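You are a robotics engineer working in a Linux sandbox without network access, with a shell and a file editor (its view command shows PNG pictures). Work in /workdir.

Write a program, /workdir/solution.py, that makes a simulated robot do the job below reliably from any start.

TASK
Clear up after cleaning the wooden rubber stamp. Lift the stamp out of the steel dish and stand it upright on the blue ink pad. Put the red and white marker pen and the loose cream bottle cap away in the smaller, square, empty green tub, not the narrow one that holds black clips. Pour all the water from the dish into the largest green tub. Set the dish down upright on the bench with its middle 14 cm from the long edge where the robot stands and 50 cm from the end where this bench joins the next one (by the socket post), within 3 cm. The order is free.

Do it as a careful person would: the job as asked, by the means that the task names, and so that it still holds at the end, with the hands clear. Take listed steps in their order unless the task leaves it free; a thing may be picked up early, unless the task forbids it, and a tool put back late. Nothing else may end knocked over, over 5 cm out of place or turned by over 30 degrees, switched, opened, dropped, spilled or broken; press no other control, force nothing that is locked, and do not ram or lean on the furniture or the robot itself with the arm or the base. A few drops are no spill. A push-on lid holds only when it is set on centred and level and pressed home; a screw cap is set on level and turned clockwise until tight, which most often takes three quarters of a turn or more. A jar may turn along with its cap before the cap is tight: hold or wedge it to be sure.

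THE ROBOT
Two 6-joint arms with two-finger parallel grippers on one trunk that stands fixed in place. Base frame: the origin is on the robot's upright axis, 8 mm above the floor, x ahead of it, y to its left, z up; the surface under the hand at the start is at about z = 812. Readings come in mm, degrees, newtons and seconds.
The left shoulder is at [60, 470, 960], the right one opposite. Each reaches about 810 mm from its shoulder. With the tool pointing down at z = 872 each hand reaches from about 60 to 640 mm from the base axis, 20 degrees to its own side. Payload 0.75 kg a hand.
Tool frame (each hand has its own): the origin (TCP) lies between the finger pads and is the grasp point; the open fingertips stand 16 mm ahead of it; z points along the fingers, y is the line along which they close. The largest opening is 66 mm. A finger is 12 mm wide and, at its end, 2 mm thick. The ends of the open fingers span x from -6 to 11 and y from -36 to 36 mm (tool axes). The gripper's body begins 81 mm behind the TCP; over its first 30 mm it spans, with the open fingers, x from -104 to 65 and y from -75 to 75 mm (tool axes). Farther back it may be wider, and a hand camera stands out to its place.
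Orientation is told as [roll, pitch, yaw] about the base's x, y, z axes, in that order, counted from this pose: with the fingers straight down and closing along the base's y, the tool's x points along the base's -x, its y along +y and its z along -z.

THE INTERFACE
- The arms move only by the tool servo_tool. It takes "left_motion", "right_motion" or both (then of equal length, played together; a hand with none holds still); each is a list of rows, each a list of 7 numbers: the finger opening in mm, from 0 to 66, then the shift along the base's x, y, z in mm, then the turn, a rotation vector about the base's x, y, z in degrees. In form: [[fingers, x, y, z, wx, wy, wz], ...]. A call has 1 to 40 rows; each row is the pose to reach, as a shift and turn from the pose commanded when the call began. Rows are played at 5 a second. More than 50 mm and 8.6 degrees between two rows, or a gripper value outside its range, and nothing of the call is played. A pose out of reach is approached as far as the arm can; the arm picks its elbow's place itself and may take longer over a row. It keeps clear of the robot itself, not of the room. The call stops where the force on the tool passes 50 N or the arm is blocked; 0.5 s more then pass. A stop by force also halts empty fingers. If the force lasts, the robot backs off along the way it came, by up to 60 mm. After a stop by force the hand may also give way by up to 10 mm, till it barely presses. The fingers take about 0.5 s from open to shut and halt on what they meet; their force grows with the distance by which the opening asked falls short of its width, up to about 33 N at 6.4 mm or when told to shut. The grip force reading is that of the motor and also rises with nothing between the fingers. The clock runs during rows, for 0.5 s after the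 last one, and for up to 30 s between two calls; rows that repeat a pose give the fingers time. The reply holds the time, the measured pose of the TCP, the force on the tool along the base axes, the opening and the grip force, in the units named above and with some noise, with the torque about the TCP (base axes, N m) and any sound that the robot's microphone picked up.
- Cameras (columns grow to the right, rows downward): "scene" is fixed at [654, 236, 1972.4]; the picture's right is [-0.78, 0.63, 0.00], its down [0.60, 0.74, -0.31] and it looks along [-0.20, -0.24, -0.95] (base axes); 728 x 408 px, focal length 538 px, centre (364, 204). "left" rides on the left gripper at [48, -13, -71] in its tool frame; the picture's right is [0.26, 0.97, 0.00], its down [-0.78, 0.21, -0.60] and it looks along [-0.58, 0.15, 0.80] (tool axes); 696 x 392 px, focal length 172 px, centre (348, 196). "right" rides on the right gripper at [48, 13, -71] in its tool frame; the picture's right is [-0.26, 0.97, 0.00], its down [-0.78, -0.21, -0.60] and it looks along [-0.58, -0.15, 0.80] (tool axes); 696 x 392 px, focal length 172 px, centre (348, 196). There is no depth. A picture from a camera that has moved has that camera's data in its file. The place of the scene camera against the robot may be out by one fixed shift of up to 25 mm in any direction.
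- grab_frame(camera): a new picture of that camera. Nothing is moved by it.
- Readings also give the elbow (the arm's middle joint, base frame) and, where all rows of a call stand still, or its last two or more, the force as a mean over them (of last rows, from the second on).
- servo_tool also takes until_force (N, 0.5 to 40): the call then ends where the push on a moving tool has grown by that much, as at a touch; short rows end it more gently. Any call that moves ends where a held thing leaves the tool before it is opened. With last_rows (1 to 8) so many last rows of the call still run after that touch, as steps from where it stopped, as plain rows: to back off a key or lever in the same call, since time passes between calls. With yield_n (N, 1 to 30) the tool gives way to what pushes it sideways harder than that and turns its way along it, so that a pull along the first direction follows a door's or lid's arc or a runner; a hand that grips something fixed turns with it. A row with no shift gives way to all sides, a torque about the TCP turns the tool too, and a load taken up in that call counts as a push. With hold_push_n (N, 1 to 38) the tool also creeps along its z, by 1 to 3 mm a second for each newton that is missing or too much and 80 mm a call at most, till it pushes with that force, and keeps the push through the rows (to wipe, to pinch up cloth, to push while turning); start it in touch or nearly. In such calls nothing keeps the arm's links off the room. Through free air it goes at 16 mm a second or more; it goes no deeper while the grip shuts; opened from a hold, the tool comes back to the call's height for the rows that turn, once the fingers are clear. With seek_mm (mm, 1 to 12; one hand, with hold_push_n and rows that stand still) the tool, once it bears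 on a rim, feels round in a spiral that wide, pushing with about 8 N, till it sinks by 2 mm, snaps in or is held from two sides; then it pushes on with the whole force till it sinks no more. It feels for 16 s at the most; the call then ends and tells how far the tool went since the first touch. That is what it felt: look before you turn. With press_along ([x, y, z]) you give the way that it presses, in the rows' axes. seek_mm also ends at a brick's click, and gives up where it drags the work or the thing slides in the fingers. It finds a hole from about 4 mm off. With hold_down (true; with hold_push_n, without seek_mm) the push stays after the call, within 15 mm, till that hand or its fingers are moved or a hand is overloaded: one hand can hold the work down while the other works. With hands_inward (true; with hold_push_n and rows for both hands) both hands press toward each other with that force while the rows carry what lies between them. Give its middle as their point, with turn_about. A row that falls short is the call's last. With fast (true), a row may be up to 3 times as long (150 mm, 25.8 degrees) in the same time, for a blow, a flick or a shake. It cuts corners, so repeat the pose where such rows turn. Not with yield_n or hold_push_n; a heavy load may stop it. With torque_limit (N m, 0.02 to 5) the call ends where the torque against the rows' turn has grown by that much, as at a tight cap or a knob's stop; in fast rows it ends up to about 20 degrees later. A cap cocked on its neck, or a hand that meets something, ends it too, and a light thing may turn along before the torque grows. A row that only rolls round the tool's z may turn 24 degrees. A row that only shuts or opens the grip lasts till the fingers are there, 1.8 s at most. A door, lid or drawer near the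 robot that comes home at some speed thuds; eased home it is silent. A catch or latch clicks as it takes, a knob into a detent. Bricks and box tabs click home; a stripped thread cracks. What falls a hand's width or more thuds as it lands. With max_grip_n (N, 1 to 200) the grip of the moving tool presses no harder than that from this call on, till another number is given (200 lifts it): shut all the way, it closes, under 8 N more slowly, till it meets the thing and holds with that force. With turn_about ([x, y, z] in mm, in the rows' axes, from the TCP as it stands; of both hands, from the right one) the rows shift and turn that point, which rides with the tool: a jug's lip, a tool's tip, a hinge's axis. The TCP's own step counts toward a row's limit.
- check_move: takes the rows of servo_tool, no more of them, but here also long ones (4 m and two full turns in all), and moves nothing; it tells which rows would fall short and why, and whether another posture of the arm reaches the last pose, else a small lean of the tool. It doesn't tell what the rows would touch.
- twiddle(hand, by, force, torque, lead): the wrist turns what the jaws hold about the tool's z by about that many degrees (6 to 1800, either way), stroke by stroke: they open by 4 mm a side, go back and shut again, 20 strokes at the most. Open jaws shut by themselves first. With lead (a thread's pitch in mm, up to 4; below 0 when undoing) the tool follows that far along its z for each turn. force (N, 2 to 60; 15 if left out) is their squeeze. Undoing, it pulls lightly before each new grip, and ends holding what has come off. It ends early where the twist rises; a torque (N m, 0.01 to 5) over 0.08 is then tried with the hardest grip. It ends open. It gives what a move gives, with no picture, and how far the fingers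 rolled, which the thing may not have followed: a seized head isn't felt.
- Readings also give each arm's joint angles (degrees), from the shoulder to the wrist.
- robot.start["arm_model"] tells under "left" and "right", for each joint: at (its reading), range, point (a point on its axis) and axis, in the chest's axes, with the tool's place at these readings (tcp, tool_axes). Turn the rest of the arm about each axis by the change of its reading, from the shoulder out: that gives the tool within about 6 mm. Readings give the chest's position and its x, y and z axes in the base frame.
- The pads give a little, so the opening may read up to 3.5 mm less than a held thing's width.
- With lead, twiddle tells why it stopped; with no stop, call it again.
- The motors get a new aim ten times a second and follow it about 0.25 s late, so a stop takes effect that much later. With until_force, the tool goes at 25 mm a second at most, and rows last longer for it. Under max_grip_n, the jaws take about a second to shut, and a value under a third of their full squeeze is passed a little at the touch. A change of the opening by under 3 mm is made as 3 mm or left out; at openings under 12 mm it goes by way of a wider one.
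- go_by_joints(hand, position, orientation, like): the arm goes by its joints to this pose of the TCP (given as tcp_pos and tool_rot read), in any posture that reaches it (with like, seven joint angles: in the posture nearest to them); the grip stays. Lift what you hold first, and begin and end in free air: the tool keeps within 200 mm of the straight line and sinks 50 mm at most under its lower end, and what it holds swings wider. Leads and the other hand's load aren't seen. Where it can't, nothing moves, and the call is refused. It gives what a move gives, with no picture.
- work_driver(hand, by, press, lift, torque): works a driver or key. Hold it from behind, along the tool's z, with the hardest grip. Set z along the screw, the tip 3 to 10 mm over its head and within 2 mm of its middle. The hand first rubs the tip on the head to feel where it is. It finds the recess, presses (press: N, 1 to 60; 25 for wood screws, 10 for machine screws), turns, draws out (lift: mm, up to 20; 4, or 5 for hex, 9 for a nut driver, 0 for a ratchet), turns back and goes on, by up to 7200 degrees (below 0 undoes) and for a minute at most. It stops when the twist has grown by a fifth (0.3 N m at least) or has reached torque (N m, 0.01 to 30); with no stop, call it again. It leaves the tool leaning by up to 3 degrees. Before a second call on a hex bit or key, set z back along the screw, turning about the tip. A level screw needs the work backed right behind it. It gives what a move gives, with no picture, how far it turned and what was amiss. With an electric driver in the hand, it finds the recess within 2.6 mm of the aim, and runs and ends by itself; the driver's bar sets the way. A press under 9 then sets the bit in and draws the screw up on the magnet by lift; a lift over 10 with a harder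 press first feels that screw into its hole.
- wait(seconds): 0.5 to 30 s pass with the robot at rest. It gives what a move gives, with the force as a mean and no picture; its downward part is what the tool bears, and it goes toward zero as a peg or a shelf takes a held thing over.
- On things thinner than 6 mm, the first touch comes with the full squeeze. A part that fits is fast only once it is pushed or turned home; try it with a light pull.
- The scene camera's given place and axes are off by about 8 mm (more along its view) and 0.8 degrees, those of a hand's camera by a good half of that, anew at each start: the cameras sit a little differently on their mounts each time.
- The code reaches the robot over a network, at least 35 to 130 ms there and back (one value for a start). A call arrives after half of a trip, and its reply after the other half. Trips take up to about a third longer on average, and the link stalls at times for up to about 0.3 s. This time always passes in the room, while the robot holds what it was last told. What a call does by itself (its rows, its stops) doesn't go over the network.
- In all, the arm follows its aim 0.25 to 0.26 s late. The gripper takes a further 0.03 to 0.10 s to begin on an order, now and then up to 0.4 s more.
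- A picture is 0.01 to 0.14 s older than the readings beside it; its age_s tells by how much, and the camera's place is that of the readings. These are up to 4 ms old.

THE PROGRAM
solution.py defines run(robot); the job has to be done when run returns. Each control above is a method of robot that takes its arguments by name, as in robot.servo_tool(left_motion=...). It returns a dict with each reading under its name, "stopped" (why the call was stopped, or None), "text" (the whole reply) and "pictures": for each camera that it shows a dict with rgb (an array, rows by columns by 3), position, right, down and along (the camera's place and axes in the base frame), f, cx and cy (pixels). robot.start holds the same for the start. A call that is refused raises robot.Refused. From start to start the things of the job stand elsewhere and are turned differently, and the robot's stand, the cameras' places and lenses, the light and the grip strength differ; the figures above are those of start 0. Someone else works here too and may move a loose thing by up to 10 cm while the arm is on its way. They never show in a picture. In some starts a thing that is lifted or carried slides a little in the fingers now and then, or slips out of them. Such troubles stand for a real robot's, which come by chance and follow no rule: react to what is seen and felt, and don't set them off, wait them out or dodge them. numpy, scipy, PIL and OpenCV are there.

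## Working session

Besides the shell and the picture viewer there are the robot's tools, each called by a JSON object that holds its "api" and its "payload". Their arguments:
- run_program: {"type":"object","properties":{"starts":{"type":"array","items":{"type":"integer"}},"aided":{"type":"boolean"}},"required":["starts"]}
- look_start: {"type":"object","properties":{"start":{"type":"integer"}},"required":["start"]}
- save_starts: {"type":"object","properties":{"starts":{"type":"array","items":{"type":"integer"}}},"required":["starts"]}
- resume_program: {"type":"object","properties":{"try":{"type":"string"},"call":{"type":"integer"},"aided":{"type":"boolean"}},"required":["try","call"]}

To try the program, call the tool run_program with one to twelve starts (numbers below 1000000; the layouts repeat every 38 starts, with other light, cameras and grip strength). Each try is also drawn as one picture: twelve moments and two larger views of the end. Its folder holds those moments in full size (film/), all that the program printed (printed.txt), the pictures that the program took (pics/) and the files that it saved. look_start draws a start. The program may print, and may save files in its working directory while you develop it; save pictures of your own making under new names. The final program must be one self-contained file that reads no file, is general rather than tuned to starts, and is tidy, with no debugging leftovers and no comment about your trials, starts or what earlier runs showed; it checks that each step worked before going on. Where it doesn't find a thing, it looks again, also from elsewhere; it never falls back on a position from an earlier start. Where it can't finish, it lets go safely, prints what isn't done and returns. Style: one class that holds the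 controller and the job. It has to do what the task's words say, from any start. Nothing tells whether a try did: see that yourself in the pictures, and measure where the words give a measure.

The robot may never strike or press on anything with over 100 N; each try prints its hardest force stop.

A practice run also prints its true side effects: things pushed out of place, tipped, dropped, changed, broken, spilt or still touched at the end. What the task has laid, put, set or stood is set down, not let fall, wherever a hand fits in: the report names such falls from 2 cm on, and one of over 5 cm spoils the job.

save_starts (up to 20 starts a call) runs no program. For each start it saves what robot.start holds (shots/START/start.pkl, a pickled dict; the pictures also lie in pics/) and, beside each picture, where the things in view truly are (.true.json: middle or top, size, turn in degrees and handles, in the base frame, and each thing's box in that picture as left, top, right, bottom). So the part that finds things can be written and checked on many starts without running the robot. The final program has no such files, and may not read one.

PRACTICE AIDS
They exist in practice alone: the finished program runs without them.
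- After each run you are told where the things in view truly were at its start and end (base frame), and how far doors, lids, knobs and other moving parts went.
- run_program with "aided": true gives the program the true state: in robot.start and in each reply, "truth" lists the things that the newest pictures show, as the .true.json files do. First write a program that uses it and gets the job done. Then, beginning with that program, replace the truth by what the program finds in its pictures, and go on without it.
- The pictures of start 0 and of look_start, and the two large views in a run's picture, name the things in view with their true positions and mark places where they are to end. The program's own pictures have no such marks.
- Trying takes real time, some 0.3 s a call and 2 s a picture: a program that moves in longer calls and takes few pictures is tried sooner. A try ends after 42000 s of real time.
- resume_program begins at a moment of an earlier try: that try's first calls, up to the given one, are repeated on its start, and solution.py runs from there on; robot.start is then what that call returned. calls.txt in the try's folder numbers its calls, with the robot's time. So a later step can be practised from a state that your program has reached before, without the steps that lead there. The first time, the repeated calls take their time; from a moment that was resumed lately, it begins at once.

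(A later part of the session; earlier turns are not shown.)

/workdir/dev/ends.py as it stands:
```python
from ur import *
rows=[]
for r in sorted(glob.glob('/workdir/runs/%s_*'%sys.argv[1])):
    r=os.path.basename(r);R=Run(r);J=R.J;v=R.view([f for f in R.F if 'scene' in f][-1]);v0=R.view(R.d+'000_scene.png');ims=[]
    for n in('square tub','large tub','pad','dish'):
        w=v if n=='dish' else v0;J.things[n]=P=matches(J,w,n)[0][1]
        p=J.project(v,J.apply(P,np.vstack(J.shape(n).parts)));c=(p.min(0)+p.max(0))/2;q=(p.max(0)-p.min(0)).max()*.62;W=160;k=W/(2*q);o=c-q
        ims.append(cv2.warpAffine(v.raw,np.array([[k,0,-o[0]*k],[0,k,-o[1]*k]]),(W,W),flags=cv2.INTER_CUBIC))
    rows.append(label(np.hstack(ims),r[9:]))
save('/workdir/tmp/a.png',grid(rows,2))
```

{"api": "run_program", "payload": {"starts": [157,159,163,164,165,166,167,168,169,170,171,172], "aided": false}}

```text
start 157: the program ran to its end; ended at 218 s after 159 calls; force stops 0; side effects: none; picture: runs/026_start157/film.png
truly, at the start (base frame, mm): rubber stamp middle [517.0, 60.0, 863.0], turned 95.0 degrees; ink pad top [356.0, -336.0, 834.0], turned -60.0 degrees; marker pen middle [321.0, 122.0, 829.0], turned -87.0 degrees; square green parts tub middle [715.0, -203.0, 905.0], turned 69.0 degrees; bottle cap middle [371.0, 126.0, 831.0], turned 95.0 degrees; cleaner dish middle [517.0, 60.0, 842.0], turned 95.0 degrees; large green parts tub middle [515.0, 380.0, 915.0], turned 104.0 degrees; black packing bench top [816.0, -334.0, 820.0], turned 95.0 degrees; sealer plug middle [307.0, 722.0, 920.0], turned 95.0 degrees; ink pad middle [387.0, -318.0, 828.0], turned -60.0 degrees; narrow green parts tub middle [564.0, 625.0, 905.0], turned 95.0 degrees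; spring clip middle [593.0, -476.0, 829.0], turned 34.0 degrees; spring clip middle [592.0, -459.0, 828.0], turned 32.0 degrees; spring clip middle [592.0, -505.0, 828.0], turned -15.0 degrees
truly, at the end (base frame, mm): rubber stamp middle [357.0, -325.0, 873.0], turned 121.0 degrees; ink pad top [356.0, -336.0, 834.0], turned -60.0 degrees; marker pen middle [718.0, -183.0, 834.0], turned 13.0 degrees; square green parts tub middle [715.0, -203.0, 905.0], turned 69.0 degrees; bottle cap middle [766.0, -200.0, 835.0], turned -83.0 degrees; cleaner dish middle [388.0, 137.0, 842.0], turned 118.0 degrees; large green parts tub middle [515.0, 380.0, 915.0], turned 104.0 degrees; black packing bench top [816.0, -334.0, 820.0], turned 95.0 degrees; sealer plug middle [307.0, 722.0, 920.0], turned 95.0 degrees; ink pad middle [387.0, -318.0, 828.0], turned -60.0 degrees; narrow green parts tub middle [564.0, 625.0, 905.0], turned 95.0 degrees; spring clip middle [593.0, -476.0, 829.0], turned 34.0 degrees; spring clip middle [592.0, -459.0, 828.0], turned 32.0 degrees; spring clip middle [592.0, -505.0, 828.0], turned -15.0 degrees
truly, parts that move: spring clip turns from 0 (shut) to 140 (open) degrees: -0 at the start, -0 to -0 on the way, -0 at the end; spring clip turns from 0 (shut) to 140 (open) degrees: -0 at the start, -0 to -0 on the way, -0 at the end; spring clip turns from 0 (shut) to 140 (open) degrees: -0 at the start, -0 to -0 on the way, -0 at the end; spring clip turns from 0 (shut) to 140 (open) degrees: -0 at the start, -0 to -0 on the way, -0 at the end; spring clip turns from 0 (shut) to 140 (open) degrees: -0 at the start, -0 to -0 on the way, -0 at the end

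start 159: the program ran to its end; ended at 233 s after 162 calls; force stops 0; side effects: none; picture: runs/026_start159/film.png
truly, at the start (base frame, mm): rubber stamp middle [526.0, 32.0, 853.0], turned 89.0 degrees; ink pad top [405.0, -299.0, 824.0], turned -135.0 degrees; marker pen middle [369.0, 8.0, 819.0], turned 113.0 degrees; square green parts tub middle [636.0, -270.0, 895.0], turned -111.0 degrees; bottle cap middle [387.0, 113.0, 821.0], turned 89.0 degrees; cleaner dish middle [526.0, 32.0, 832.0], turned 89.0 degrees; large green parts tub middle [547.0, 322.0, 905.0], turned 104.0 degrees; black packing bench top [781.0, -392.0, 810.0], turned 89.0 degrees; sealer plug middle [388.0, 713.0, 910.0], turned 89.0 degrees; ink pad middle [431.0, -324.0, 818.0], turned -135.0 degrees; spring clip middle [544.0, -509.0, 819.0], turned 28.0 degrees; spring clip middle [545.0, -492.0, 818.0], turned 26.0 degrees; spring clip middle [540.0, -538.0, 818.0], turned -21.0 degrees; spring clip middle [553.0, -505.0, 815.0], turned 73.0 degrees; spring clip middle [565.0, -512.0, 823.0], turned 72.0 degrees; spring clip middle [563.0, -544.0, 819.0], turned -27.0 degrees
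truly, at the end (base frame, mm): rubber stamp middle [403.0, -303.0, 863.0], turned 46.0 degrees; ink pad top [405.0, -299.0, 824.0], turned -135.0 degrees; marker pen middle [639.0, -272.0, 822.0], turned -64.0 degrees; square green parts tub middle [636.0, -270.0, 895.0], turned -111.0 degrees; bottle cap middle [631.0, -304.0, 832.0], turned 107.0 degrees; cleaner dish middle [404.0, 112.0, 832.0], turned 91.0 degrees; large green parts tub middle [547.0, 322.0, 905.0], turned 104.0 degrees; black packing bench top [781.0, -392.0, 810.0], turned 89.0 degrees; sealer plug middle [388.0, 713.0, 910.0], turned 89.0 degrees; ink pad middle [431.0, -324.0, 818.0], turned -135.0 degrees; spring clip middle [544.0, -509.0, 819.0], turned 28.0 degrees; spring clip middle [545.0, -492.0, 818.0], turned 26.0 degrees; spring clip middle [540.0, -538.0, 818.0], turned -21.0 degrees; spring clip middle [553.0, -505.0, 815.0], turned 73.0 degrees; spring clip middle [565.0, -512.0, 823.0], turned 72.0 degrees; spring clip middle [563.0, -544.0, 819.0], turned -27.0 degrees
truly, parts that move: spring clip turns from 0 (shut) to 140 (open) degrees: -0 at the start, -0 to -0 on the way, -0 at the end; spring clip turns from 0 (shut) to 140 (open) degrees: -0 at the start, -0 to -0 on the way, -0 at the end; spring clip turns from 0 (shut) to 140 (open) degrees: -0 at the start, -0 to -0 on the way, -0 at the end; spring clip turns from 0 (shut) to 140 (open) degrees: -0 at the start, -0 to -0 on the way, -0 at the end; spring clip turns from 0 (shut) to 140 (open) degrees: -0 at the start, -0 to -0 on the way, -0 at the end; spring clip turns from 0 (shut) to 140 (open) degrees: -0 at the start, -0 to -0 on the way, -0 at the end; spring clip turns from 0 (shut) to 140 (open) degrees: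 -0 at the start, -0 to -0 on the way, -0 at the end

start 163: the program ran to its end; ended at 214 s after 157 calls; force stops 0; side effects: none; picture: runs/026_start163/film.png
truly, at the start (base frame, mm): rubber stamp middle [563.0, 5.0, 868.0], turned 85.0 degrees; ink pad top [473.0, -262.0, 839.0], turned 96.0 degrees; marker pen middle [373.0, -16.0, 834.0], turned -91.0 degrees; square green parts tub middle [644.0, -208.0, 910.0], turned -26.0 degrees; bottle cap middle [430.0, 95.0, 836.0], turned 85.0 degrees; cleaner dish middle [563.0, 5.0, 847.0], turned 85.0 degrees; large green parts tub middle [574.0, 333.0, 920.0], turned 77.0 degrees; black packing bench top [788.0, -435.0, 825.0], turned 85.0 degrees; sealer plug middle [470.0, 694.0, 925.0], turned 85.0 degrees; spring clip middle [544.0, -536.0, 834.0], turned 24.0 degrees; spring clip middle [546.0, -520.0, 833.0], turned 22.0 degrees; spring clip middle [538.0, -564.0, 833.0], turned -25.0 degrees; ink pad middle [437.0, -266.0, 833.0], turned 96.0 degrees; spring clip middle [564.0, -541.0, 838.0], turned 68.0 degrees; spring clip middle [570.0, -527.0, 832.0], turned 73.0 degrees; spring clip middle [561.0, -573.0, 834.0], turned -31.0 degrees
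truly, at the end (base frame, mm): rubber stamp middle [474.0, -260.0, 878.0], turned 96.0 degrees; ink pad top [473.0, -262.0, 839.0], turned 96.0 degrees; marker pen middle [642.0, -223.0, 839.0], turned 14.0 degrees; square green parts tub middle [644.0, -208.0, 910.0], turned -26.0 degrees; bottle cap middle [619.0, -148.0, 847.0], turned -135.0 degrees; cleaner dish middle [442.0, 95.0, 847.0], turned 105.0 degrees; large green parts tub middle [574.0, 333.0, 920.0], turned 77.0 degrees; black packing bench top [788.0, -435.0, 825.0], turned 85.0 degrees; sealer plug middle [470.0, 694.0, 925.0], turned 85.0 degrees; spring clip middle [544.0, -536.0, 834.0], turned 24.0 degrees; spring clip middle [546.0, -520.0, 833.0], turned 22.0 degrees; spring clip middle [538.0, -564.0, 833.0], turned -25.0 degrees; ink pad middle [437.0, -266.0, 833.0], turned 96.0 degrees; spring clip middle [564.0, -541.0, 838.0], turned 68.0 degrees; spring clip middle [570.0, -527.0, 832.0], turned 73.0 degrees; spring clip middle [561.0, -573.0, 834.0], turned -31.0 degrees
truly, parts that move: spring clip turns from 0 (shut) to 140 (open) degrees: -0 at the start, -0 to -0 on the way, -0 at the end; spring clip turns from 0 (shut) to 140 (open) degrees: -0 at the start, -0 to -0 on the way, -0 at the end; spring clip turns from 0 (shut) to 140 (open) degrees: -0 at the start, -0 to -0 on the way, -0 at the end; spring clip turns from 0 (shut) to 140 (open) degrees: -0 at the start, -0 to -0 on the way, -0 at the end; spring clip turns from 0 (shut) to 140 (open) degrees: -0 at the start, -0 to -0 on the way, -0 at the end; spring clip turns from 0 (shut) to 140 (open) degrees: -0 at the start, -0 to -0 on the way, -0 at the end

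start 164: the program ran to its end; ended at 248 s after 175 calls; force stops 0; side effects: none; picture: runs/026_start164/film.png
truly, at the start (base frame, mm): rubber stamp middle [562.0, 61.0, 870.0], turned 93.0 degrees; ink pad top [524.0, -292.0, 841.0], turned 66.0 degrees; marker pen middle [462.0, -37.0, 837.0], turned -93.0 degrees; square green parts tub middle [758.0, -228.0, 912.0], turned 120.0 degrees; bottle cap middle [418.0, 133.0, 838.0], turned 93.0 degrees; cleaner dish middle [563.0, 61.0, 849.0], turned 93.0 degrees; large green parts tub middle [491.0, 382.0, 922.0], turned -21.0 degrees; black packing bench top [847.0, -343.0, 827.0], turned 93.0 degrees; sealer plug middle [375.0, 731.0, 927.0], turned 93.0 degrees; ink pad middle [491.0, -278.0, 835.0], turned 66.0 degrees; narrow green parts tub middle [629.0, 625.0, 912.0], turned 93.0 degrees
truly, at the end (base frame, mm): rubber stamp middle [529.0, -295.0, 881.0], turned 67.0 degrees; ink pad top [524.0, -292.0, 842.0], turned 66.0 degrees; marker pen middle [774.0, -242.0, 842.0], turned 67.0 degrees; square green parts tub middle [758.0, -228.0, 912.0], turned 120.0 degrees; bottle cap middle [737.0, -213.0, 842.0], turned -60.0 degrees; cleaner dish middle [435.0, 126.0, 849.0], turned 82.0 degrees; large green parts tub middle [491.0, 382.0, 922.0], turned -21.0 degrees; black packing bench top [847.0, -343.0, 827.0], turned 93.0 degrees; ink pad middle [491.0, -278.0, 836.0], turned 66.0 degrees
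truly, parts that move: spring clip turns from 0 (shut) to 140 (open) degrees: -0 at the start, -0 to -0 on the way, -0 at the end; spring clip turns from 0 (shut) to 140 (open) degrees: -0 at the start, -0 to -0 on the way, -0 at the end; spring clip turns from 0 (shut) to 140 (open) degrees: -0 at the start, -0 to -0 on the way, -0 at the end; spring clip turns from 0 (shut) to 140 (open) degrees: -0 at the start, -0 to -0 on the way, -0 at the end

start 165: the program ran to its end; ended at 231 s after 162 calls; force stops 0; side effects: none; picture: runs/026_start165/film.png
truly, at the start (base frame, mm): rubber stamp middle [509.0, -46.0, 862.0], turned 85.0 degrees; ink pad top [293.0, -426.0, 833.0], turned 13.0 degrees; marker pen middle [380.0, -109.0, 828.0], turned 66.0 degrees; square green parts tub middle [581.0, -261.0, 904.0], turned -85.0 degrees; bottle cap middle [377.0, 46.0, 830.0], turned 85.0 degrees; cleaner dish middle [509.0, -46.0, 840.0], turned 85.0 degrees; large green parts tub middle [518.0, 271.0, 914.0], turned -78.0 degrees; black packing bench top [729.0, -489.0, 819.0], turned 85.0 degrees; sealer plug middle [425.0, 644.0, 919.0], turned 85.0 degrees; ink pad middle [285.0, -391.0, 827.0], turned 13.0 degrees; spring clip middle [486.0, -570.0, 826.0], turned 22.0 degrees; spring clip middle [483.0, -587.0, 828.0], turned 23.0 degrees; spring clip middle [477.0, -615.0, 827.0], turned -26.0 degrees; spring clip middle [504.0, -592.0, 832.0], turned 68.0 degrees; spring clip middle [510.0, -578.0, 825.0], turned 73.0 degrees; spring clip middle [500.0, -623.0, 827.0], turned -32.0 degrees
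truly, at the end (base frame, mm): rubber stamp middle [286.0, -424.0, 872.0], turned -167.0 degrees; ink pad top [293.0, -426.0, 833.0], turned 13.0 degrees; marker pen middle [585.0, -241.0, 831.0], turned 148.0 degrees; square green parts tub middle [581.0, -261.0, 904.0], turned -85.0 degrees; bottle cap middle [581.0, -273.0, 834.0], turned -174.0 degrees; cleaner dish middle [392.0, 50.0, 840.0], turned 106.0 degrees; large green parts tub middle [518.0, 271.0, 914.0], turned -78.0 degrees; black packing bench top [729.0, -489.0, 819.0], turned 85.0 degrees; sealer plug middle [425.0, 644.0, 919.0], turned 85.0 degrees; ink pad middle [285.0, -391.0, 827.0], turned 13.0 degrees; spring clip middle [486.0, -570.0, 826.0], turned 22.0 degrees; spring clip middle [483.0, -587.0, 828.0], turned 23.0 degrees; spring clip middle [477.0, -615.0, 827.0], turned -26.0 degrees; spring clip middle [504.0, -592.0, 832.0], turned 68.0 degrees; spring clip middle [510.0, -578.0, 825.0], turned 73.0 degrees; spring clip middle [500.0, -623.0, 827.0], turned -32.0 degrees
truly, parts that move: spring clip turns from 0 (shut) to 140 (open) degrees: -0 at the start, -0 to -0 on the way, -0 at the end; spring clip turns from 0 (shut) to 140 (open) degrees: -0 at the start, -0 to -0 on the way, -0 at the end; spring clip turns from 0 (shut) to 140 (open) degrees: -0 at the start, -0 to -0 on the way, -0 at the end; spring clip turns from 0 (shut) to 140 (open) degrees: -0 at the start, -0 to -0 on the way, -0 at the end; spring clip turns from 0 (shut) to 140 (open) degrees: -0 at the start, -0 to -0 on the way, -0 at the end

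start 166: the program ran to its end; ended at 225 s after 167 calls; force stops 0; side effects: none; picture: runs/026_start166/film.png
truly, at the start (base frame, mm): rubber stamp middle [507.0, 39.0, 870.0], turned 93.0 degrees; ink pad top [417.0, -241.0, 841.0], turned -179.0 degrees; marker pen middle [328.0, 16.0, 836.0], turned 152.0 degrees; square green parts tub middle [609.0, -251.0, 912.0], turned -110.0 degrees; bottle cap middle [363.0, 112.0, 838.0], turned 93.0 degrees; cleaner dish middle [507.0, 39.0, 848.0], turned 93.0 degrees; large green parts tub middle [487.0, 353.0, 922.0], turned 146.0 degrees; black packing bench top [787.0, -368.0, 827.0], turned 93.0 degrees; sealer plug middle [327.0, 711.0, 927.0], turned 93.0 degrees; narrow green parts tub middle [579.0, 602.0, 912.0], turned 93.0 degrees; ink pad middle [417.0, -277.0, 835.0], turned -179.0 degrees; spring clip middle [558.0, -500.0, 836.0], turned 32.0 degrees; spring clip middle [558.0, -483.0, 834.0], turned 30.0 degrees; spring clip middle [556.0, -528.0, 835.0], turned -18.0 degrees; spring clip middle [566.0, -495.0, 832.0], turned 76.0 degrees; spring clip middle [578.0, -502.0, 839.0], turned 76.0 degrees
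truly, at the end (base frame, mm): rubber stamp middle [418.0, -251.0, 880.0], turned 2.0 degrees; ink pad top [417.0, -241.0, 841.0], turned -179.0 degrees; marker pen middle [619.0, -248.0, 838.0], turned 105.0 degrees; square green parts tub middle [609.0, -251.0, 912.0], turned -110.0 degrees; bottle cap middle [585.0, -253.0, 842.0], turned -158.0 degrees; cleaner dish middle [383.0, 113.0, 848.0], turned 65.0 degrees; large green parts tub middle [487.0, 353.0, 922.0], turned 146.0 degrees; black packing bench top [787.0, -368.0, 827.0], turned 93.0 degrees; sealer plug middle [327.0, 711.0, 927.0], turned 93.0 degrees; narrow green parts tub middle [579.0, 602.0, 912.0], turned 93.0 degrees; ink pad middle [417.0, -277.0, 835.0], turned -179.0 degrees; spring clip middle [558.0, -500.0, 836.0], turned 32.0 degrees; spring clip middle [558.0, -483.0, 834.0], turned 30.0 degrees; spring clip middle [556.0, -528.0, 835.0], turned -18.0 degrees; spring clip middle [566.0, -495.0, 832.0], turned 76.0 degrees; spring clip middle [578.0, -502.0, 839.0], turned 76.0 degrees
truly, parts that move: spring clip turns from 0 (shut) to 140 (open) degrees: -0 at the start, -0 to -0 on the way, -0 at the end; spring clip turns from 0 (shut) to 140 (open) degrees: -0 at the start, -0 to -0 on the way, -0 at the end; spring clip turns from 0 (shut) to 140 (open) degrees: -0 at the start, -0 to -0 on the way, -0 at the end; spring clip turns from 0 (shut) to 140 (open) degrees: -0 at the start, -0 to -0 on the way, -0 at the end; spring clip turns from 0 (shut) to 140 (open) degrees: -0 at the start, -0 to -0 on the way, -0 at the end; spring clip turns from 0 (shut) to 140 (open) degrees: -0 at the start, -0 to -0 on the way, -0 at the end

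start 167: the program ran to its end; ended at 225 s after 164 calls; force stops 0; side effects: none; picture: runs/026_start167/film.png
truly, at the start (base frame, mm): rubber stamp middle [499.0, 23.0, 855.0], turned 86.0 degrees; ink pad top [309.0, -294.0, 826.0], turned -137.0 degrees; marker pen middle [337.0, -105.0, 821.0], turned 116.0 degrees; square green parts tub middle [614.0, -276.0, 897.0], turned 154.0 degrees; bottle cap middle [365.0, 112.0, 823.0], turned 86.0 degrees; cleaner dish middle [499.0, 23.0, 833.0], turned 86.0 degrees; large green parts tub middle [558.0, 368.0, 907.0], turned -174.0 degrees; black packing bench top [730.0, -414.0, 812.0], turned 86.0 degrees; sealer plug middle [399.0, 711.0, 912.0], turned 86.0 degrees; ink pad middle [333.0, -320.0, 820.0], turned -137.0 degrees; spring clip middle [487.0, -518.0, 821.0], turned 25.0 degrees; spring clip middle [489.0, -501.0, 819.0], turned 23.0 degrees; spring clip middle [481.0, -546.0, 820.0], turned -25.0 degrees; spring clip middle [507.0, -523.0, 824.0], turned 69.0 degrees; spring clip middle [504.0, -554.0, 820.0], turned -30.0 degrees; spring clip middle [494.0, -574.0, 820.0], turned 174.0 degrees
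truly, at the end (base frame, mm): rubber stamp middle [309.0, -297.0, 865.0], turned 44.0 degrees; ink pad top [309.0, -294.0, 826.0], turned -137.0 degrees; marker pen middle [630.0, -244.0, 826.0], turned 174.0 degrees; square green parts tub middle [614.0, -276.0, 897.0], turned 154.0 degrees; bottle cap middle [643.0, -320.0, 827.0], turned 129.0 degrees; cleaner dish middle [384.0, 113.0, 833.0], turned 107.0 degrees; large green parts tub middle [558.0, 368.0, 907.0], turned -174.0 degrees; black packing bench top [730.0, -414.0, 812.0], turned 86.0 degrees; ink pad middle [333.0, -320.0, 820.0], turned -137.0 degrees; spring clip middle [487.0, -518.0, 821.0], turned 25.0 degrees; spring clip middle [489.0, -501.0, 819.0], turned 23.0 degrees; spring clip middle [481.0, -546.0, 820.0], turned -25.0 degrees; spring clip middle [507.0, -523.0, 824.0], turned 69.0 degrees; spring clip middle [504.0, -554.0, 820.0], turned -30.0 degrees; spring clip middle [494.0, -574.0, 820.0], turned 174.0 degrees; spring clip middle [536.0, -547.0, 837.0], turned 14.0 degrees
truly, parts that move: spring clip turns from 0 (shut) to 140 (open) degrees: -0 at the start, -0 to -0 on the way, -0 at the end; spring clip turns from 0 (shut) to 140 (open) degrees: -0 at the start, -0 to -0 on the way, -0 at the end; spring clip turns from 0 (shut) to 140 (open) degrees: -0 at the start, -0 to -0 on the way, -0 at the end; spring clip turns from 0 (shut) to 140 (open) degrees: -0 at the start, -0 to -0 on the way, -0 at the end; spring clip turns from 0 (shut) to 140 (open) degrees: -0 at the start, -0 to -0 on the way, -0 at the end; spring clip turns from 0 (shut) to 140 (open) degrees: -0 at the start, -0 to -0 on the way, -0 at the end

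start 168: the program ran to its end; ended at 225 s after 164 calls; force stops 0; side effects: none; picture: runs/026_start168/film.png
truly, at the start (base frame, mm): rubber stamp middle [527.0, 18.0, 864.0], turned 92.0 degrees; ink pad top [467.0, -208.0, 835.0], turned 49.0 degrees; marker pen middle [328.0, -10.0, 830.0], turned -131.0 degrees; square green parts tub middle [650.0, -276.0, 906.0], turned -110.0 degrees; bottle cap middle [384.0, 93.0, 832.0], turned 92.0 degrees; cleaner dish middle [527.0, 18.0, 843.0], turned 92.0 degrees; large green parts tub middle [542.0, 351.0, 916.0], turned -78.0 degrees; black packing bench top [803.0, -392.0, 821.0], turned 92.0 degrees; sealer plug middle [353.0, 692.0, 921.0], turned 92.0 degrees; narrow green parts tub middle [605.0, 580.0, 906.0], turned 92.0 degrees; spring clip middle [573.0, -504.0, 829.0], turned 29.0 degrees; spring clip middle [573.0, -521.0, 830.0], turned 31.0 degrees; spring clip middle [570.0, -550.0, 829.0], turned -18.0 degrees; spring clip middle [581.0, -517.0, 826.0], turned 76.0 degrees; spring clip middle [593.0, -523.0, 834.0], turned 75.0 degrees; spring clip middle [598.0, -509.0, 827.0], turned 80.0 degrees
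truly, at the end (base frame, mm): rubber stamp middle [470.0, -207.0, 874.0], turned 50.0 degrees; ink pad top [467.0, -208.0, 835.0], turned 49.0 degrees; marker pen middle [627.0, -271.0, 835.0], turned -140.0 degrees; square green parts tub middle [650.0, -276.0, 906.0], turned -110.0 degrees; bottle cap middle [676.0, -301.0, 836.0], turned 122.0 degrees; cleaner dish middle [404.0, 94.0, 843.0], turned 107.0 degrees; large green parts tub middle [542.0, 351.0, 916.0], turned -78.0 degrees; black packing bench top [803.0, -392.0, 821.0], turned 92.0 degrees; sealer plug middle [353.0, 692.0, 921.0], turned 92.0 degrees; narrow green parts tub middle [605.0, 580.0, 906.0], turned 92.0 degrees; spring clip middle [573.0, -504.0, 829.0], turned 29.0 degrees; spring clip middle [573.0, -521.0, 830.0], turned 31.0 degrees; spring clip middle [570.0, -550.0, 829.0], turned -18.0 degrees; spring clip middle [581.0, -517.0, 826.0], turned 76.0 degrees; spring clip middle [593.0, -523.0, 834.0], turned 75.0 degrees
truly, parts that move: spring clip turns from 0 (shut) to 140 (open) degrees: -0 at the start, -0 to -0 on the way, -0 at the end; spring clip turns from 0 (shut) to 140 (open) degrees: -0 at the start, -0 to -0 on the way, -0 at the end; spring clip turns from 0 (shut) to 140 (open) degrees: -0 at the start, -0 to -0 on the way, -0 at the end; spring clip turns from 0 (shut) to 140 (open) degrees: -0 at the start, -0 to -0 on the way, -0 at the end; spring clip turns from 0 (shut) to 140 (open) degrees: -0 at the start, -0 to -0 on the way, -0 at the end; spring clip turns from 0 (shut) to 140 (open) degrees: -0 at the start, -0 to -0 on the way, -0 at the end; spring clip turns from 0 (shut) to 140 (open) degrees: -0 at the start, -0 to -0 on the way, -0 at the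 end

start 169: the program ran to its end; ended at 218 s after 166 calls; force stops 0; side effects: none; picture: runs/026_start169/film.png
truly, at the start (base frame, mm): rubber stamp middle [525.0, 45.0, 854.0], turned 95.0 degrees; ink pad top [494.0, -301.0, 825.0], turned 12.0 degrees; marker pen middle [301.0, -28.0, 820.0], turned -56.0 degrees; square green parts tub middle [683.0, -186.0, 896.0], turned -133.0 degrees; bottle cap middle [379.0, 112.0, 822.0], turned 95.0 degrees; cleaner dish middle [525.0, 45.0, 832.0], turned 95.0 degrees; large green parts tub middle [471.0, 351.0, 906.0], turned -116.0 degrees; black packing bench top [819.0, -352.0, 811.0], turned 95.0 degrees; sealer plug middle [321.0, 710.0, 911.0], turned 95.0 degrees; narrow green parts tub middle [578.0, 610.0, 896.0], turned 95.0 degrees; ink pad middle [487.0, -266.0, 819.0], turned 12.0 degrees; spring clip middle [541.0, 631.0, 818.0], turned 91.0 degrees; spring clip middle [595.0, -492.0, 820.0], turned 34.0 degrees; spring clip middle [594.0, -475.0, 818.0], turned 32.0 degrees; spring clip middle [594.0, -521.0, 819.0], turned -16.0 degrees
truly, at the end (base frame, mm): rubber stamp middle [496.0, -307.0, 864.0], turned 12.0 degrees; ink pad top [494.0, -301.0, 825.0], turned 12.0 degrees; marker pen middle [703.0, -191.0, 825.0], turned -96.0 degrees; square green parts tub middle [683.0, -186.0, 896.0], turned -133.0 degrees; bottle cap middle [667.0, -193.0, 826.0], turned 69.0 degrees; cleaner dish middle [395.0, 115.0, 832.0], turned 103.0 degrees; large green parts tub middle [471.0, 351.0, 906.0], turned -116.0 degrees; black packing bench top [819.0, -352.0, 811.0], turned 95.0 degrees; narrow green parts tub middle [578.0, 610.0, 896.0], turned 95.0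 degrees; ink pad middle [487.0, -266.0, 819.0], turned 12.0 degrees; spring clip middle [541.0, 631.0, 818.0], turned 91.0 degrees
truly, parts that move: spring clip turns from 0 (shut) to 140 (open) degrees: -0 at the start, -0 to -0 on the way, -0 at the end; spring clip turns from 0 (shut) to 140 (open) degrees: -0 at the start, -0 to -0 on the way, -0 at the end; spring clip turns from 0 (shut) to 140 (open) degrees: -0 at the start, -0 to -0 on the way, -0 at the end; spring clip turns from 0 (shut) to 140 (open) degrees: -0 at the start, -0 to -0 on the way, -0 at the end; spring clip turns from 0 (shut) to 140 (open) degrees: -0 at the start, -0 to -0 on the way, -0 at the end; spring clip turns from 0 (shut) to 140 (open) degrees: -0 at the start, -0 to -0 on the way, -0 at the end

start 170: the program ran to its end; ended at 209 s after 154 calls; force stops 0; side effects: none; picture: runs/026_start170/film.png
truly, at the start (base frame, mm): rubber stamp middle [545.0, 15.0, 871.0], turned 90.0 degrees; ink pad top [465.0, -240.0, 842.0], turned 152.0 degrees; marker pen middle [328.0, -89.0, 837.0], turned -74.0 degrees; square green parts tub middle [651.0, -185.0, 913.0], turned 95.0 degrees; bottle cap middle [405.0, 94.0, 839.0], turned 90.0 degrees; cleaner dish middle [545.0, 15.0, 849.0], turned 90.0 degrees; large green parts tub middle [549.0, 343.0, 923.0], turned -157.0 degrees; black packing bench top [807.0, -405.0, 828.0], turned 90.0 degrees; sealer plug middle [395.0, 694.0, 928.0], turned 90.0 degrees; ink pad middle [449.0, -272.0, 836.0], turned 152.0 degrees; spring clip middle [573.0, -509.0, 835.0], turned 27.0 degrees; spring clip middle [572.0, -526.0, 837.0], turned 29.0 degrees; spring clip middle [569.0, -554.0, 836.0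], turned -20.0 degrees; spring clip middle [593.0, -529.0, 840.0], turned 73.0 degrees; spring clip middle [598.0, -515.0, 834.0], turned 78.0 degrees; spring clip middle [592.0, -561.0, 836.0], turned -26.0 degrees
truly, at the end (base frame, mm): rubber stamp middle [461.0, -236.0, 881.0], turned 154.0 degrees; ink pad top [465.0, -240.0, 842.0], turned 152.0 degrees; marker pen middle [660.0, -208.0, 842.0], turned 42.0 degrees; square green parts tub middle [651.0, -185.0, 913.0], turned 95.0 degrees; bottle cap middle [628.0, -139.0, 843.0], turned 11.0 degrees; cleaner dish middle [419.0, 96.0, 849.0], turned 107.0 degrees; large green parts tub middle [549.0, 343.0, 923.0], turned -157.0 degrees; black packing bench top [807.0, -405.0, 828.0], turned 90.0 degrees; ink pad middle [449.0, -272.0, 836.0], turned 152.0 degrees; spring clip middle [573.0, -509.0, 835.0], turned 27.0 degrees; spring clip middle [572.0, -526.0, 837.0], turned 29.0 degrees; spring clip middle [569.0, -554.0, 836.0], turned -20.0 degrees; spring clip middle [593.0, -529.0, 840.0], turned 73.0 degrees; narrow green parts tub middle [643.0, 574.0, 913.0], turned 90.0 degrees
truly, parts that move: spring clip turns from 0 (shut) to 140 (open) degrees: -0 at the start, -0 to -0 on the way, -0 at the end; spring clip turns from 0 (shut) to 140 (open) degrees: -0 at the start, -0 to -0 on the way, -0 at the end; spring clip turns from 0 (shut) to 140 (open) degrees: -0 at the start, -0 to -0 on the way, -0 at the end; spring clip turns from 0 (shut) to 140 (open) degrees: -0 at the start, -0 to -0 on the way, -0 at the end; spring clip turns from 0 (shut) to 140 (open) degrees: -0 at the start, -0 to -0 on the way, -0 at the end; spring clip turns from 0 (shut) to 140 (open) degrees: -0 at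 the start, -0 to -0 on the way, -0 at the end; spring clip turns from 0 (shut) to 140 (open) degrees: -0 at the start, -0 to -0 on the way, -0 at the end

start 171: the program ran to its end; ended at 215 s after 159 calls; force stops 0; side effects: none; picture: runs/026_start171/film.png
truly, at the start (base frame, mm): rubber stamp middle [519.0, 24.0, 866.0], turned 91.0 degrees; ink pad top [406.0, -262.0, 837.0], turned 136.0 degrees; marker pen middle [342.0, 10.0, 832.0], turned 25.0 degrees; square green parts tub middle [707.0, -234.0, 908.0], turned -176.0 degrees; bottle cap middle [379.0, 103.0, 834.0], turned 91.0 degrees; cleaner dish middle [519.0, 24.0, 844.0], turned 91.0 degrees; large green parts tub middle [508.0, 361.0, 918.0], turned -19.0 degrees; black packing bench top [783.0, -394.0, 823.0], turned 91.0 degrees; sealer plug middle [366.0, 703.0, 923.0], turned 91.0 degrees; ink pad middle [380.0, -288.0, 831.0], turned 136.0 degrees; spring clip middle [550.0, -499.0, 830.0], turned 28.0 degrees; spring clip middle [549.0, -516.0, 832.0], turned 29.0 degrees; spring clip middle [546.0, -545.0, 831.0], turned -20.0 degrees; spring clip middle [569.0, -519.0, 835.0], turned 74.0 degrees; narrow green parts tub middle [614.0, 584.0, 908.0], turned 91.0 degrees; spring clip middle [574.0, -505.0, 829.0], turned 78.0 degrees
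truly, at the end (base frame, mm): rubber stamp middle [404.0, -263.0, 876.0], turned 135.0 degrees; ink pad top [406.0, -262.0, 837.0], turned 136.0 degrees; marker pen middle [723.0, -236.0, 835.0], turned 131.0 degrees; square green parts tub middle [707.0, -234.0, 908.0], turned -176.0 degrees; cleaner dish middle [395.0, 102.0, 844.0], turned 75.0 degrees; large green parts tub middle [508.0, 361.0, 918.0], turned -19.0 degrees; black packing bench top [783.0, -394.0, 823.0], turned 91.0 degrees; ink pad middle [380.0, -288.0, 831.0], turned 136.0 degrees; spring clip middle [550.0, -499.0, 830.0], turned 28.0 degrees; spring clip middle [549.0, -516.0, 832.0], turned 29.0 degrees; spring clip middle [546.0, -545.0, 831.0], turned -20.0 degrees; spring clip middle [569.0, -519.0, 835.0], turned 74.0 degrees; narrow green parts tub middle [614.0, 584.0, 908.0], turned 91.0 degrees; spring clip middle [574.0, -505.0, 829.0], turned 78.0 degrees; spring clip middle [569.0, -551.0, 831.0], turned -26.0 degrees; spring clip middle [561.0, -571.0, 831.0], turned 178.0 degrees
truly, parts that move: spring clip turns from 0 (shut) to 140 (open) degrees: -0 at the start, -0 to -0 on the way, -0 at the end; spring clip turns from 0 (shut) to 140 (open) degrees: -0 at the start, -0 to -0 on the way, -0 at the end; spring clip turns from 0 (shut) to 140 (open) degrees: -0 at the start, -0 to -0 on the way, -0 at the end; spring clip turns from 0 (shut) to 140 (open) degrees: -0 at the start, -0 to -0 on the way, -0 at the end; spring clip turns from 0 (shut) to 140 (open) degrees: -0 at the start, -0 to -0 on the way, -0 at the end; spring clip turns from 0 (shut) to 140 (open) degrees: -0 at the start, -0 to -0 on the way, -0 at the end

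start 172: the program ran to its end; ended at 215 s after 161 calls; force stops 0; side effects: none; picture: runs/026_start172/film.png
truly, at the start (base frame, mm): rubber stamp middle [587.0, 6.0, 869.0], turned 93.0 degrees; ink pad top [444.0, -271.0, 840.0], turned 43.0 degrees; marker pen middle [374.0, 20.0, 835.0], turned -111.0 degrees; square green parts tub middle [697.0, -196.0, 911.0], turned 35.0 degrees; bottle cap middle [442.0, 78.0, 837.0], turned 93.0 degrees; cleaner dish middle [587.0, 6.0, 848.0], turned 93.0 degrees; large green parts tub middle [587.0, 336.0, 921.0], turned -158.0 degrees; black packing bench top [871.0, -398.0, 826.0], turned 93.0 degrees; sealer plug middle [399.0, 676.0, 926.0], turned 93.0 degrees; ink pad middle [419.0, -245.0, 834.0], turned 43.0 degrees
truly, at the end (base frame, mm): rubber stamp middle [445.0, -273.0, 879.0], turned 43.0 degrees; ink pad top [444.0, -271.0, 840.0], turned 43.0 degrees; marker pen middle [686.0, -196.0, 838.0], turned 69.0 degrees; square green parts tub middle [697.0, -195.0, 911.0], turned 35.0 degrees; bottle cap middle [653.0, -204.0, 841.0], turned 9.0 degrees; cleaner dish middle [460.0, 82.0, 848.0], turned 84.0 degrees; large green parts tub middle [587.0, 336.0, 921.0], turned -158.0 degrees; black packing bench top [871.0, -398.0, 826.0], turned 93.0 degrees; sealer plug middle [399.0, 676.0, 926.0], turned 93.0 degrees; ink pad middle [419.0, -244.0, 834.0], turned 43.0 degrees
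truly, parts that move: spring clip turns from 0 (shut) to 140 (open) degrees: -0 at the start, -0 to -0 on the way, -0 at the end; spring clip turns from 0 (shut) to 140 (open) degrees: -0 at the start, -0 to -0 on the way, -0 at the end; spring clip turns from 0 (shut) to 140 (open) degrees: -0 at the start, -0 to -0 on the way, -0 at the end; spring clip turns from 0 (shut) to 140 (open) degrees: -0 at the start, -0 to -0 on the way, -0 at the end; spring clip turns from 0 (shut) to 140 (open) degrees: -0 at the start, -0 to -0 on the way, -0 at the end; spring clip turns from 0 (shut) to 140 (open) degrees: -0 at the start, -0 to -0 on the way, -0 at the end; spring clip turns from 0 (shut) to 140 (open) degrees: -0 at the start, -0 to -0 on the way, -0 at the end
```

```bash
cd /workdir; cat runs/026_*/printed.txt | head; cd dev; python3 - <<'E'
import numpy as np
# start: bench top middle, cap start, bench turn, dish end, pad top, stamp end
D={157:((816,-334),(371,126),95,(388,137),(356,-336),(357,-325)),159:((781,-392),(387,113),89,(404,112),(405,-299),(403,-303)),
163:((788,-435),(430,95),85,(442,95),(473,-262),(474,-260)),164:((847,-343),(418,133),93,(435,126),(524,-292),(529,-295)),
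165:((729,-489),(377,46),85,(392,50),(293,-426),(286,-424)),166:((787,-368),(363,112),93,(383,113),(417,-241),(418,-251)),
167:((730,-414),(365,112),86,(384,113),(309,-294),(309,-297)),168:((803,-392),(384,93),92,(404,94),(467,-208),(470,-207)),
169:((819,-352),(379,112),95,(395,115),(494,-301),(496,-307)),170:((807,-405),(405,94),90,(419,96),(465,-240),(461,-236)),
171:((783,-394),(379,103),91,(395,102),(406,-262),(404,-263)),172:((871,-398),(442,78),93,(460,82),(444,-271),(445,-273))}
for k,(b,c,t,d,p,s) in D.items():
    a=np.radians(t-90);R=np.array([[np.cos(a),-np.sin(a)],[np.sin(a),np.cos(a)]]);l=R.T@(np.array(d)-b)
    print(k,'from edge %.0f from seam %.0f  off %.0f | stamp off pad centre %.0f'%(l[0]+520,1000-l[1],np.hypot(l[0]+380,500-l[1]),np.hypot(*(np.array(p)-s))))
E
python3 ends.py 026; cp ../tmp/a.png ../tmp/ends026.png; ls ../runs/026_start171/pics | grep png | sed -n 38,56p | tr '\n' ' '
```

```text
157 from edge 135 from seam 493  off 8 | stamp off pad centre 11
159 from edge 134 from seam 503  off 6 | stamp off pad centre 4
163 from edge 129 from seam 502  off 11 | stamp off pad centre 2
164 from edge 133 from seam 510  off 12 | stamp off pad centre 6
165 from edge 137 from seam 492  off 8 | stamp off pad centre 7
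166 from edge 142 from seam 499  off 2 | stamp off pad centre 10
167 from edge 138 from seam 498  off 2 | stamp off pad centre 3
168 from edge 138 from seam 500  off 2 | stamp off pad centre 3
169 from edge 138 from seam 498  off 3 | stamp off pad centre 6
170 from edge 132 from seam 499  off 8 | stamp off pad centre 6
171 from edge 141 from seam 497  off 3 | stamp off pad centre 2
172 from edge 135 from seam 499  off 5 | stamp off pad centre 2
079_scene.png 085_scene.png 086_scene.png 087_scene.png 088_scene.png 090_scene.png 092_scene.png 093_right.png 095_right.png 100_right.png 102_scene.png 104_scene.png 107_right.png 108_right.png 113_right.png 118_right.png 119_scene.png 120_scene.png 121_scene.png 
```

View /workdir/tmp/ends026.png

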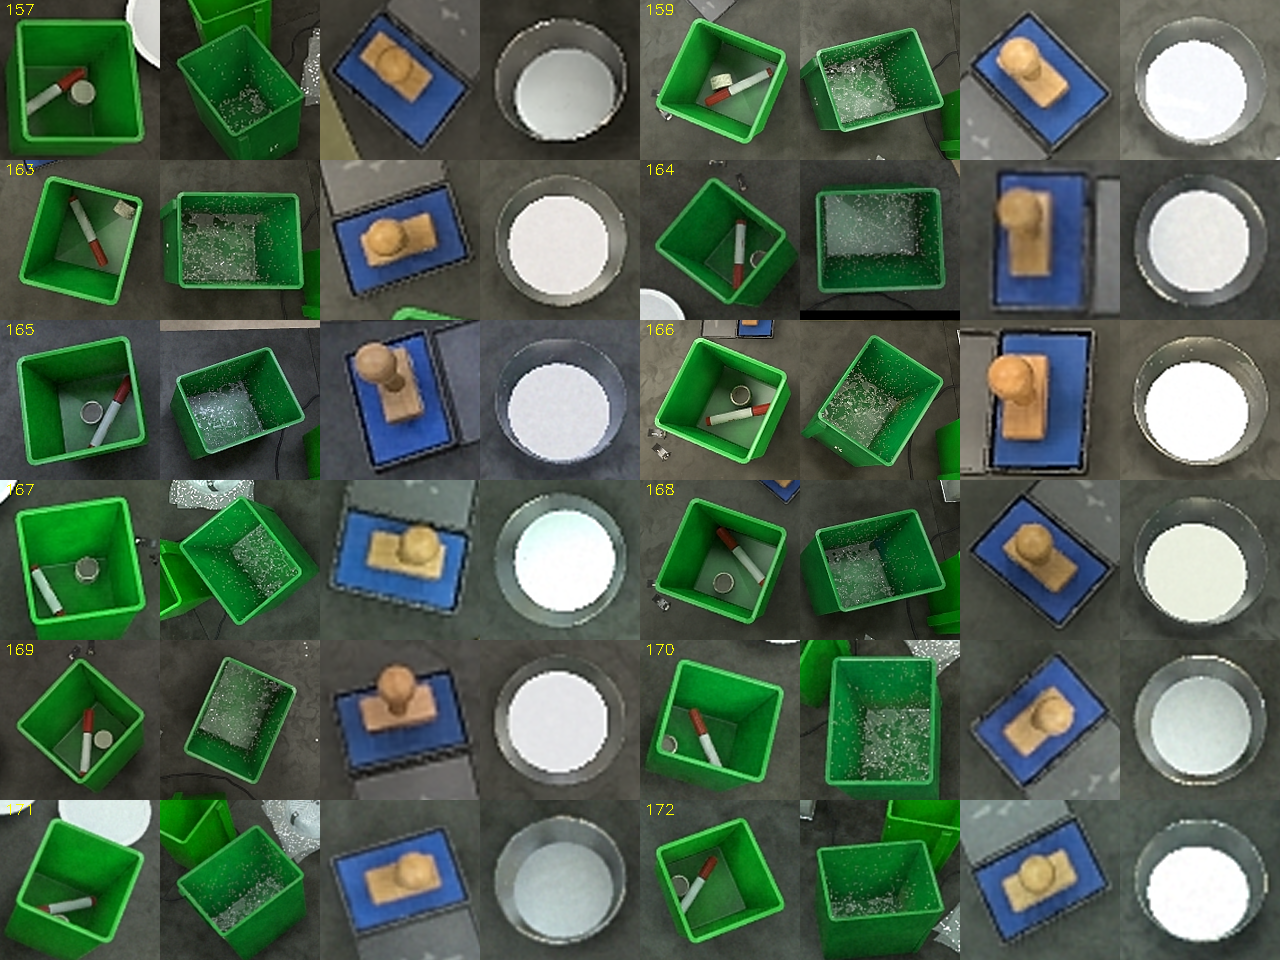

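View /workdir/runs/026_start171/film.png

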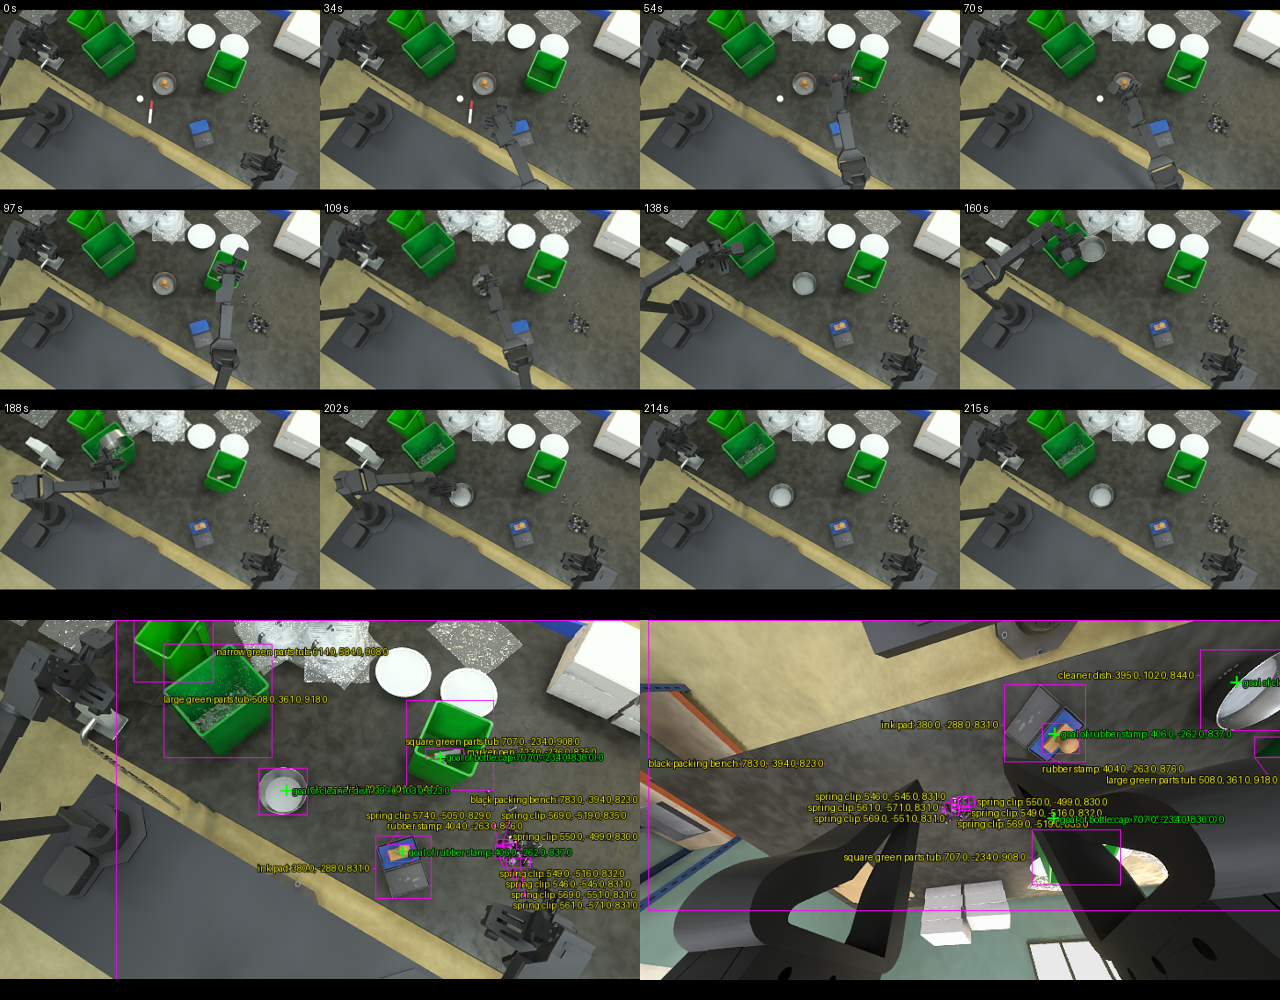

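```bash
cd /workdir; cmp solution.py runs/026_start172/solution.py && echo same-as-tested; grep -nE "open\(|pickle|truth|imwrite|imread|np\.(save|load)|import os" solution.py; grep -c '^class ' solution.py; grep -n "print(" solution.py; grep -niE "(#|\"\"\").*(trial|run [0-9]|start [0-9]|debug|todo)" solution.py; wc -l solution.py; cat dev/drops.py; cd dev; python3 drops.py $(ls ../runs | grep ^026_)
```

```text
same-as-tested
1
1214:                print(f"While clearing the {hand} hand: {trouble}")
1317:                print(f"While trying to {chore}: {trouble}")
1340:        print("Not done:", "; ".join(undone))
1344 solution.py
from ur import *
rows=[]
for r in sys.argv[1:]:
    R=Run(r);J=R.J;v0=R.view(R.d+'000_scene.png');ims=[]
    for n in('square tub','large tub','dish'): J.things[n]=matches(J,v0,n)[0][1]
    p=np.vstack([J.project(v0,J.apply(J.things[n],np.vstack(J.shape(n).parts))) for n in('large tub','dish')]);c=(p.min(0)+p.max(0))/2;q=(p.max(0)-p.min(0)).max()*.6;W=340;k=W/(2*q);o=c-q
    F=R.F;num=[int(os.path.basename(f)[:3]) for f in F];i=max(i for i in range(len(F)-1) if 'scene' in F[i] and 'scene' in F[i+1] and num[i+1]-num[i]>=6)
    for f in(F[i-2],F[i],F[i+1],F[-1]):
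        ims.append(label(cv2.warpAffine(pic(f)['rgb'],np.array([[k,0,-o[0]*k],[0,k,-o[1]*k]]),(W,W),flags=cv2.INTER_CUBIC),r[9:]+' '+os.path.basename(f)))
    rows.append(np.hstack(ims))
save('/workdir/tmp/a.png',np.vstack(rows))
```

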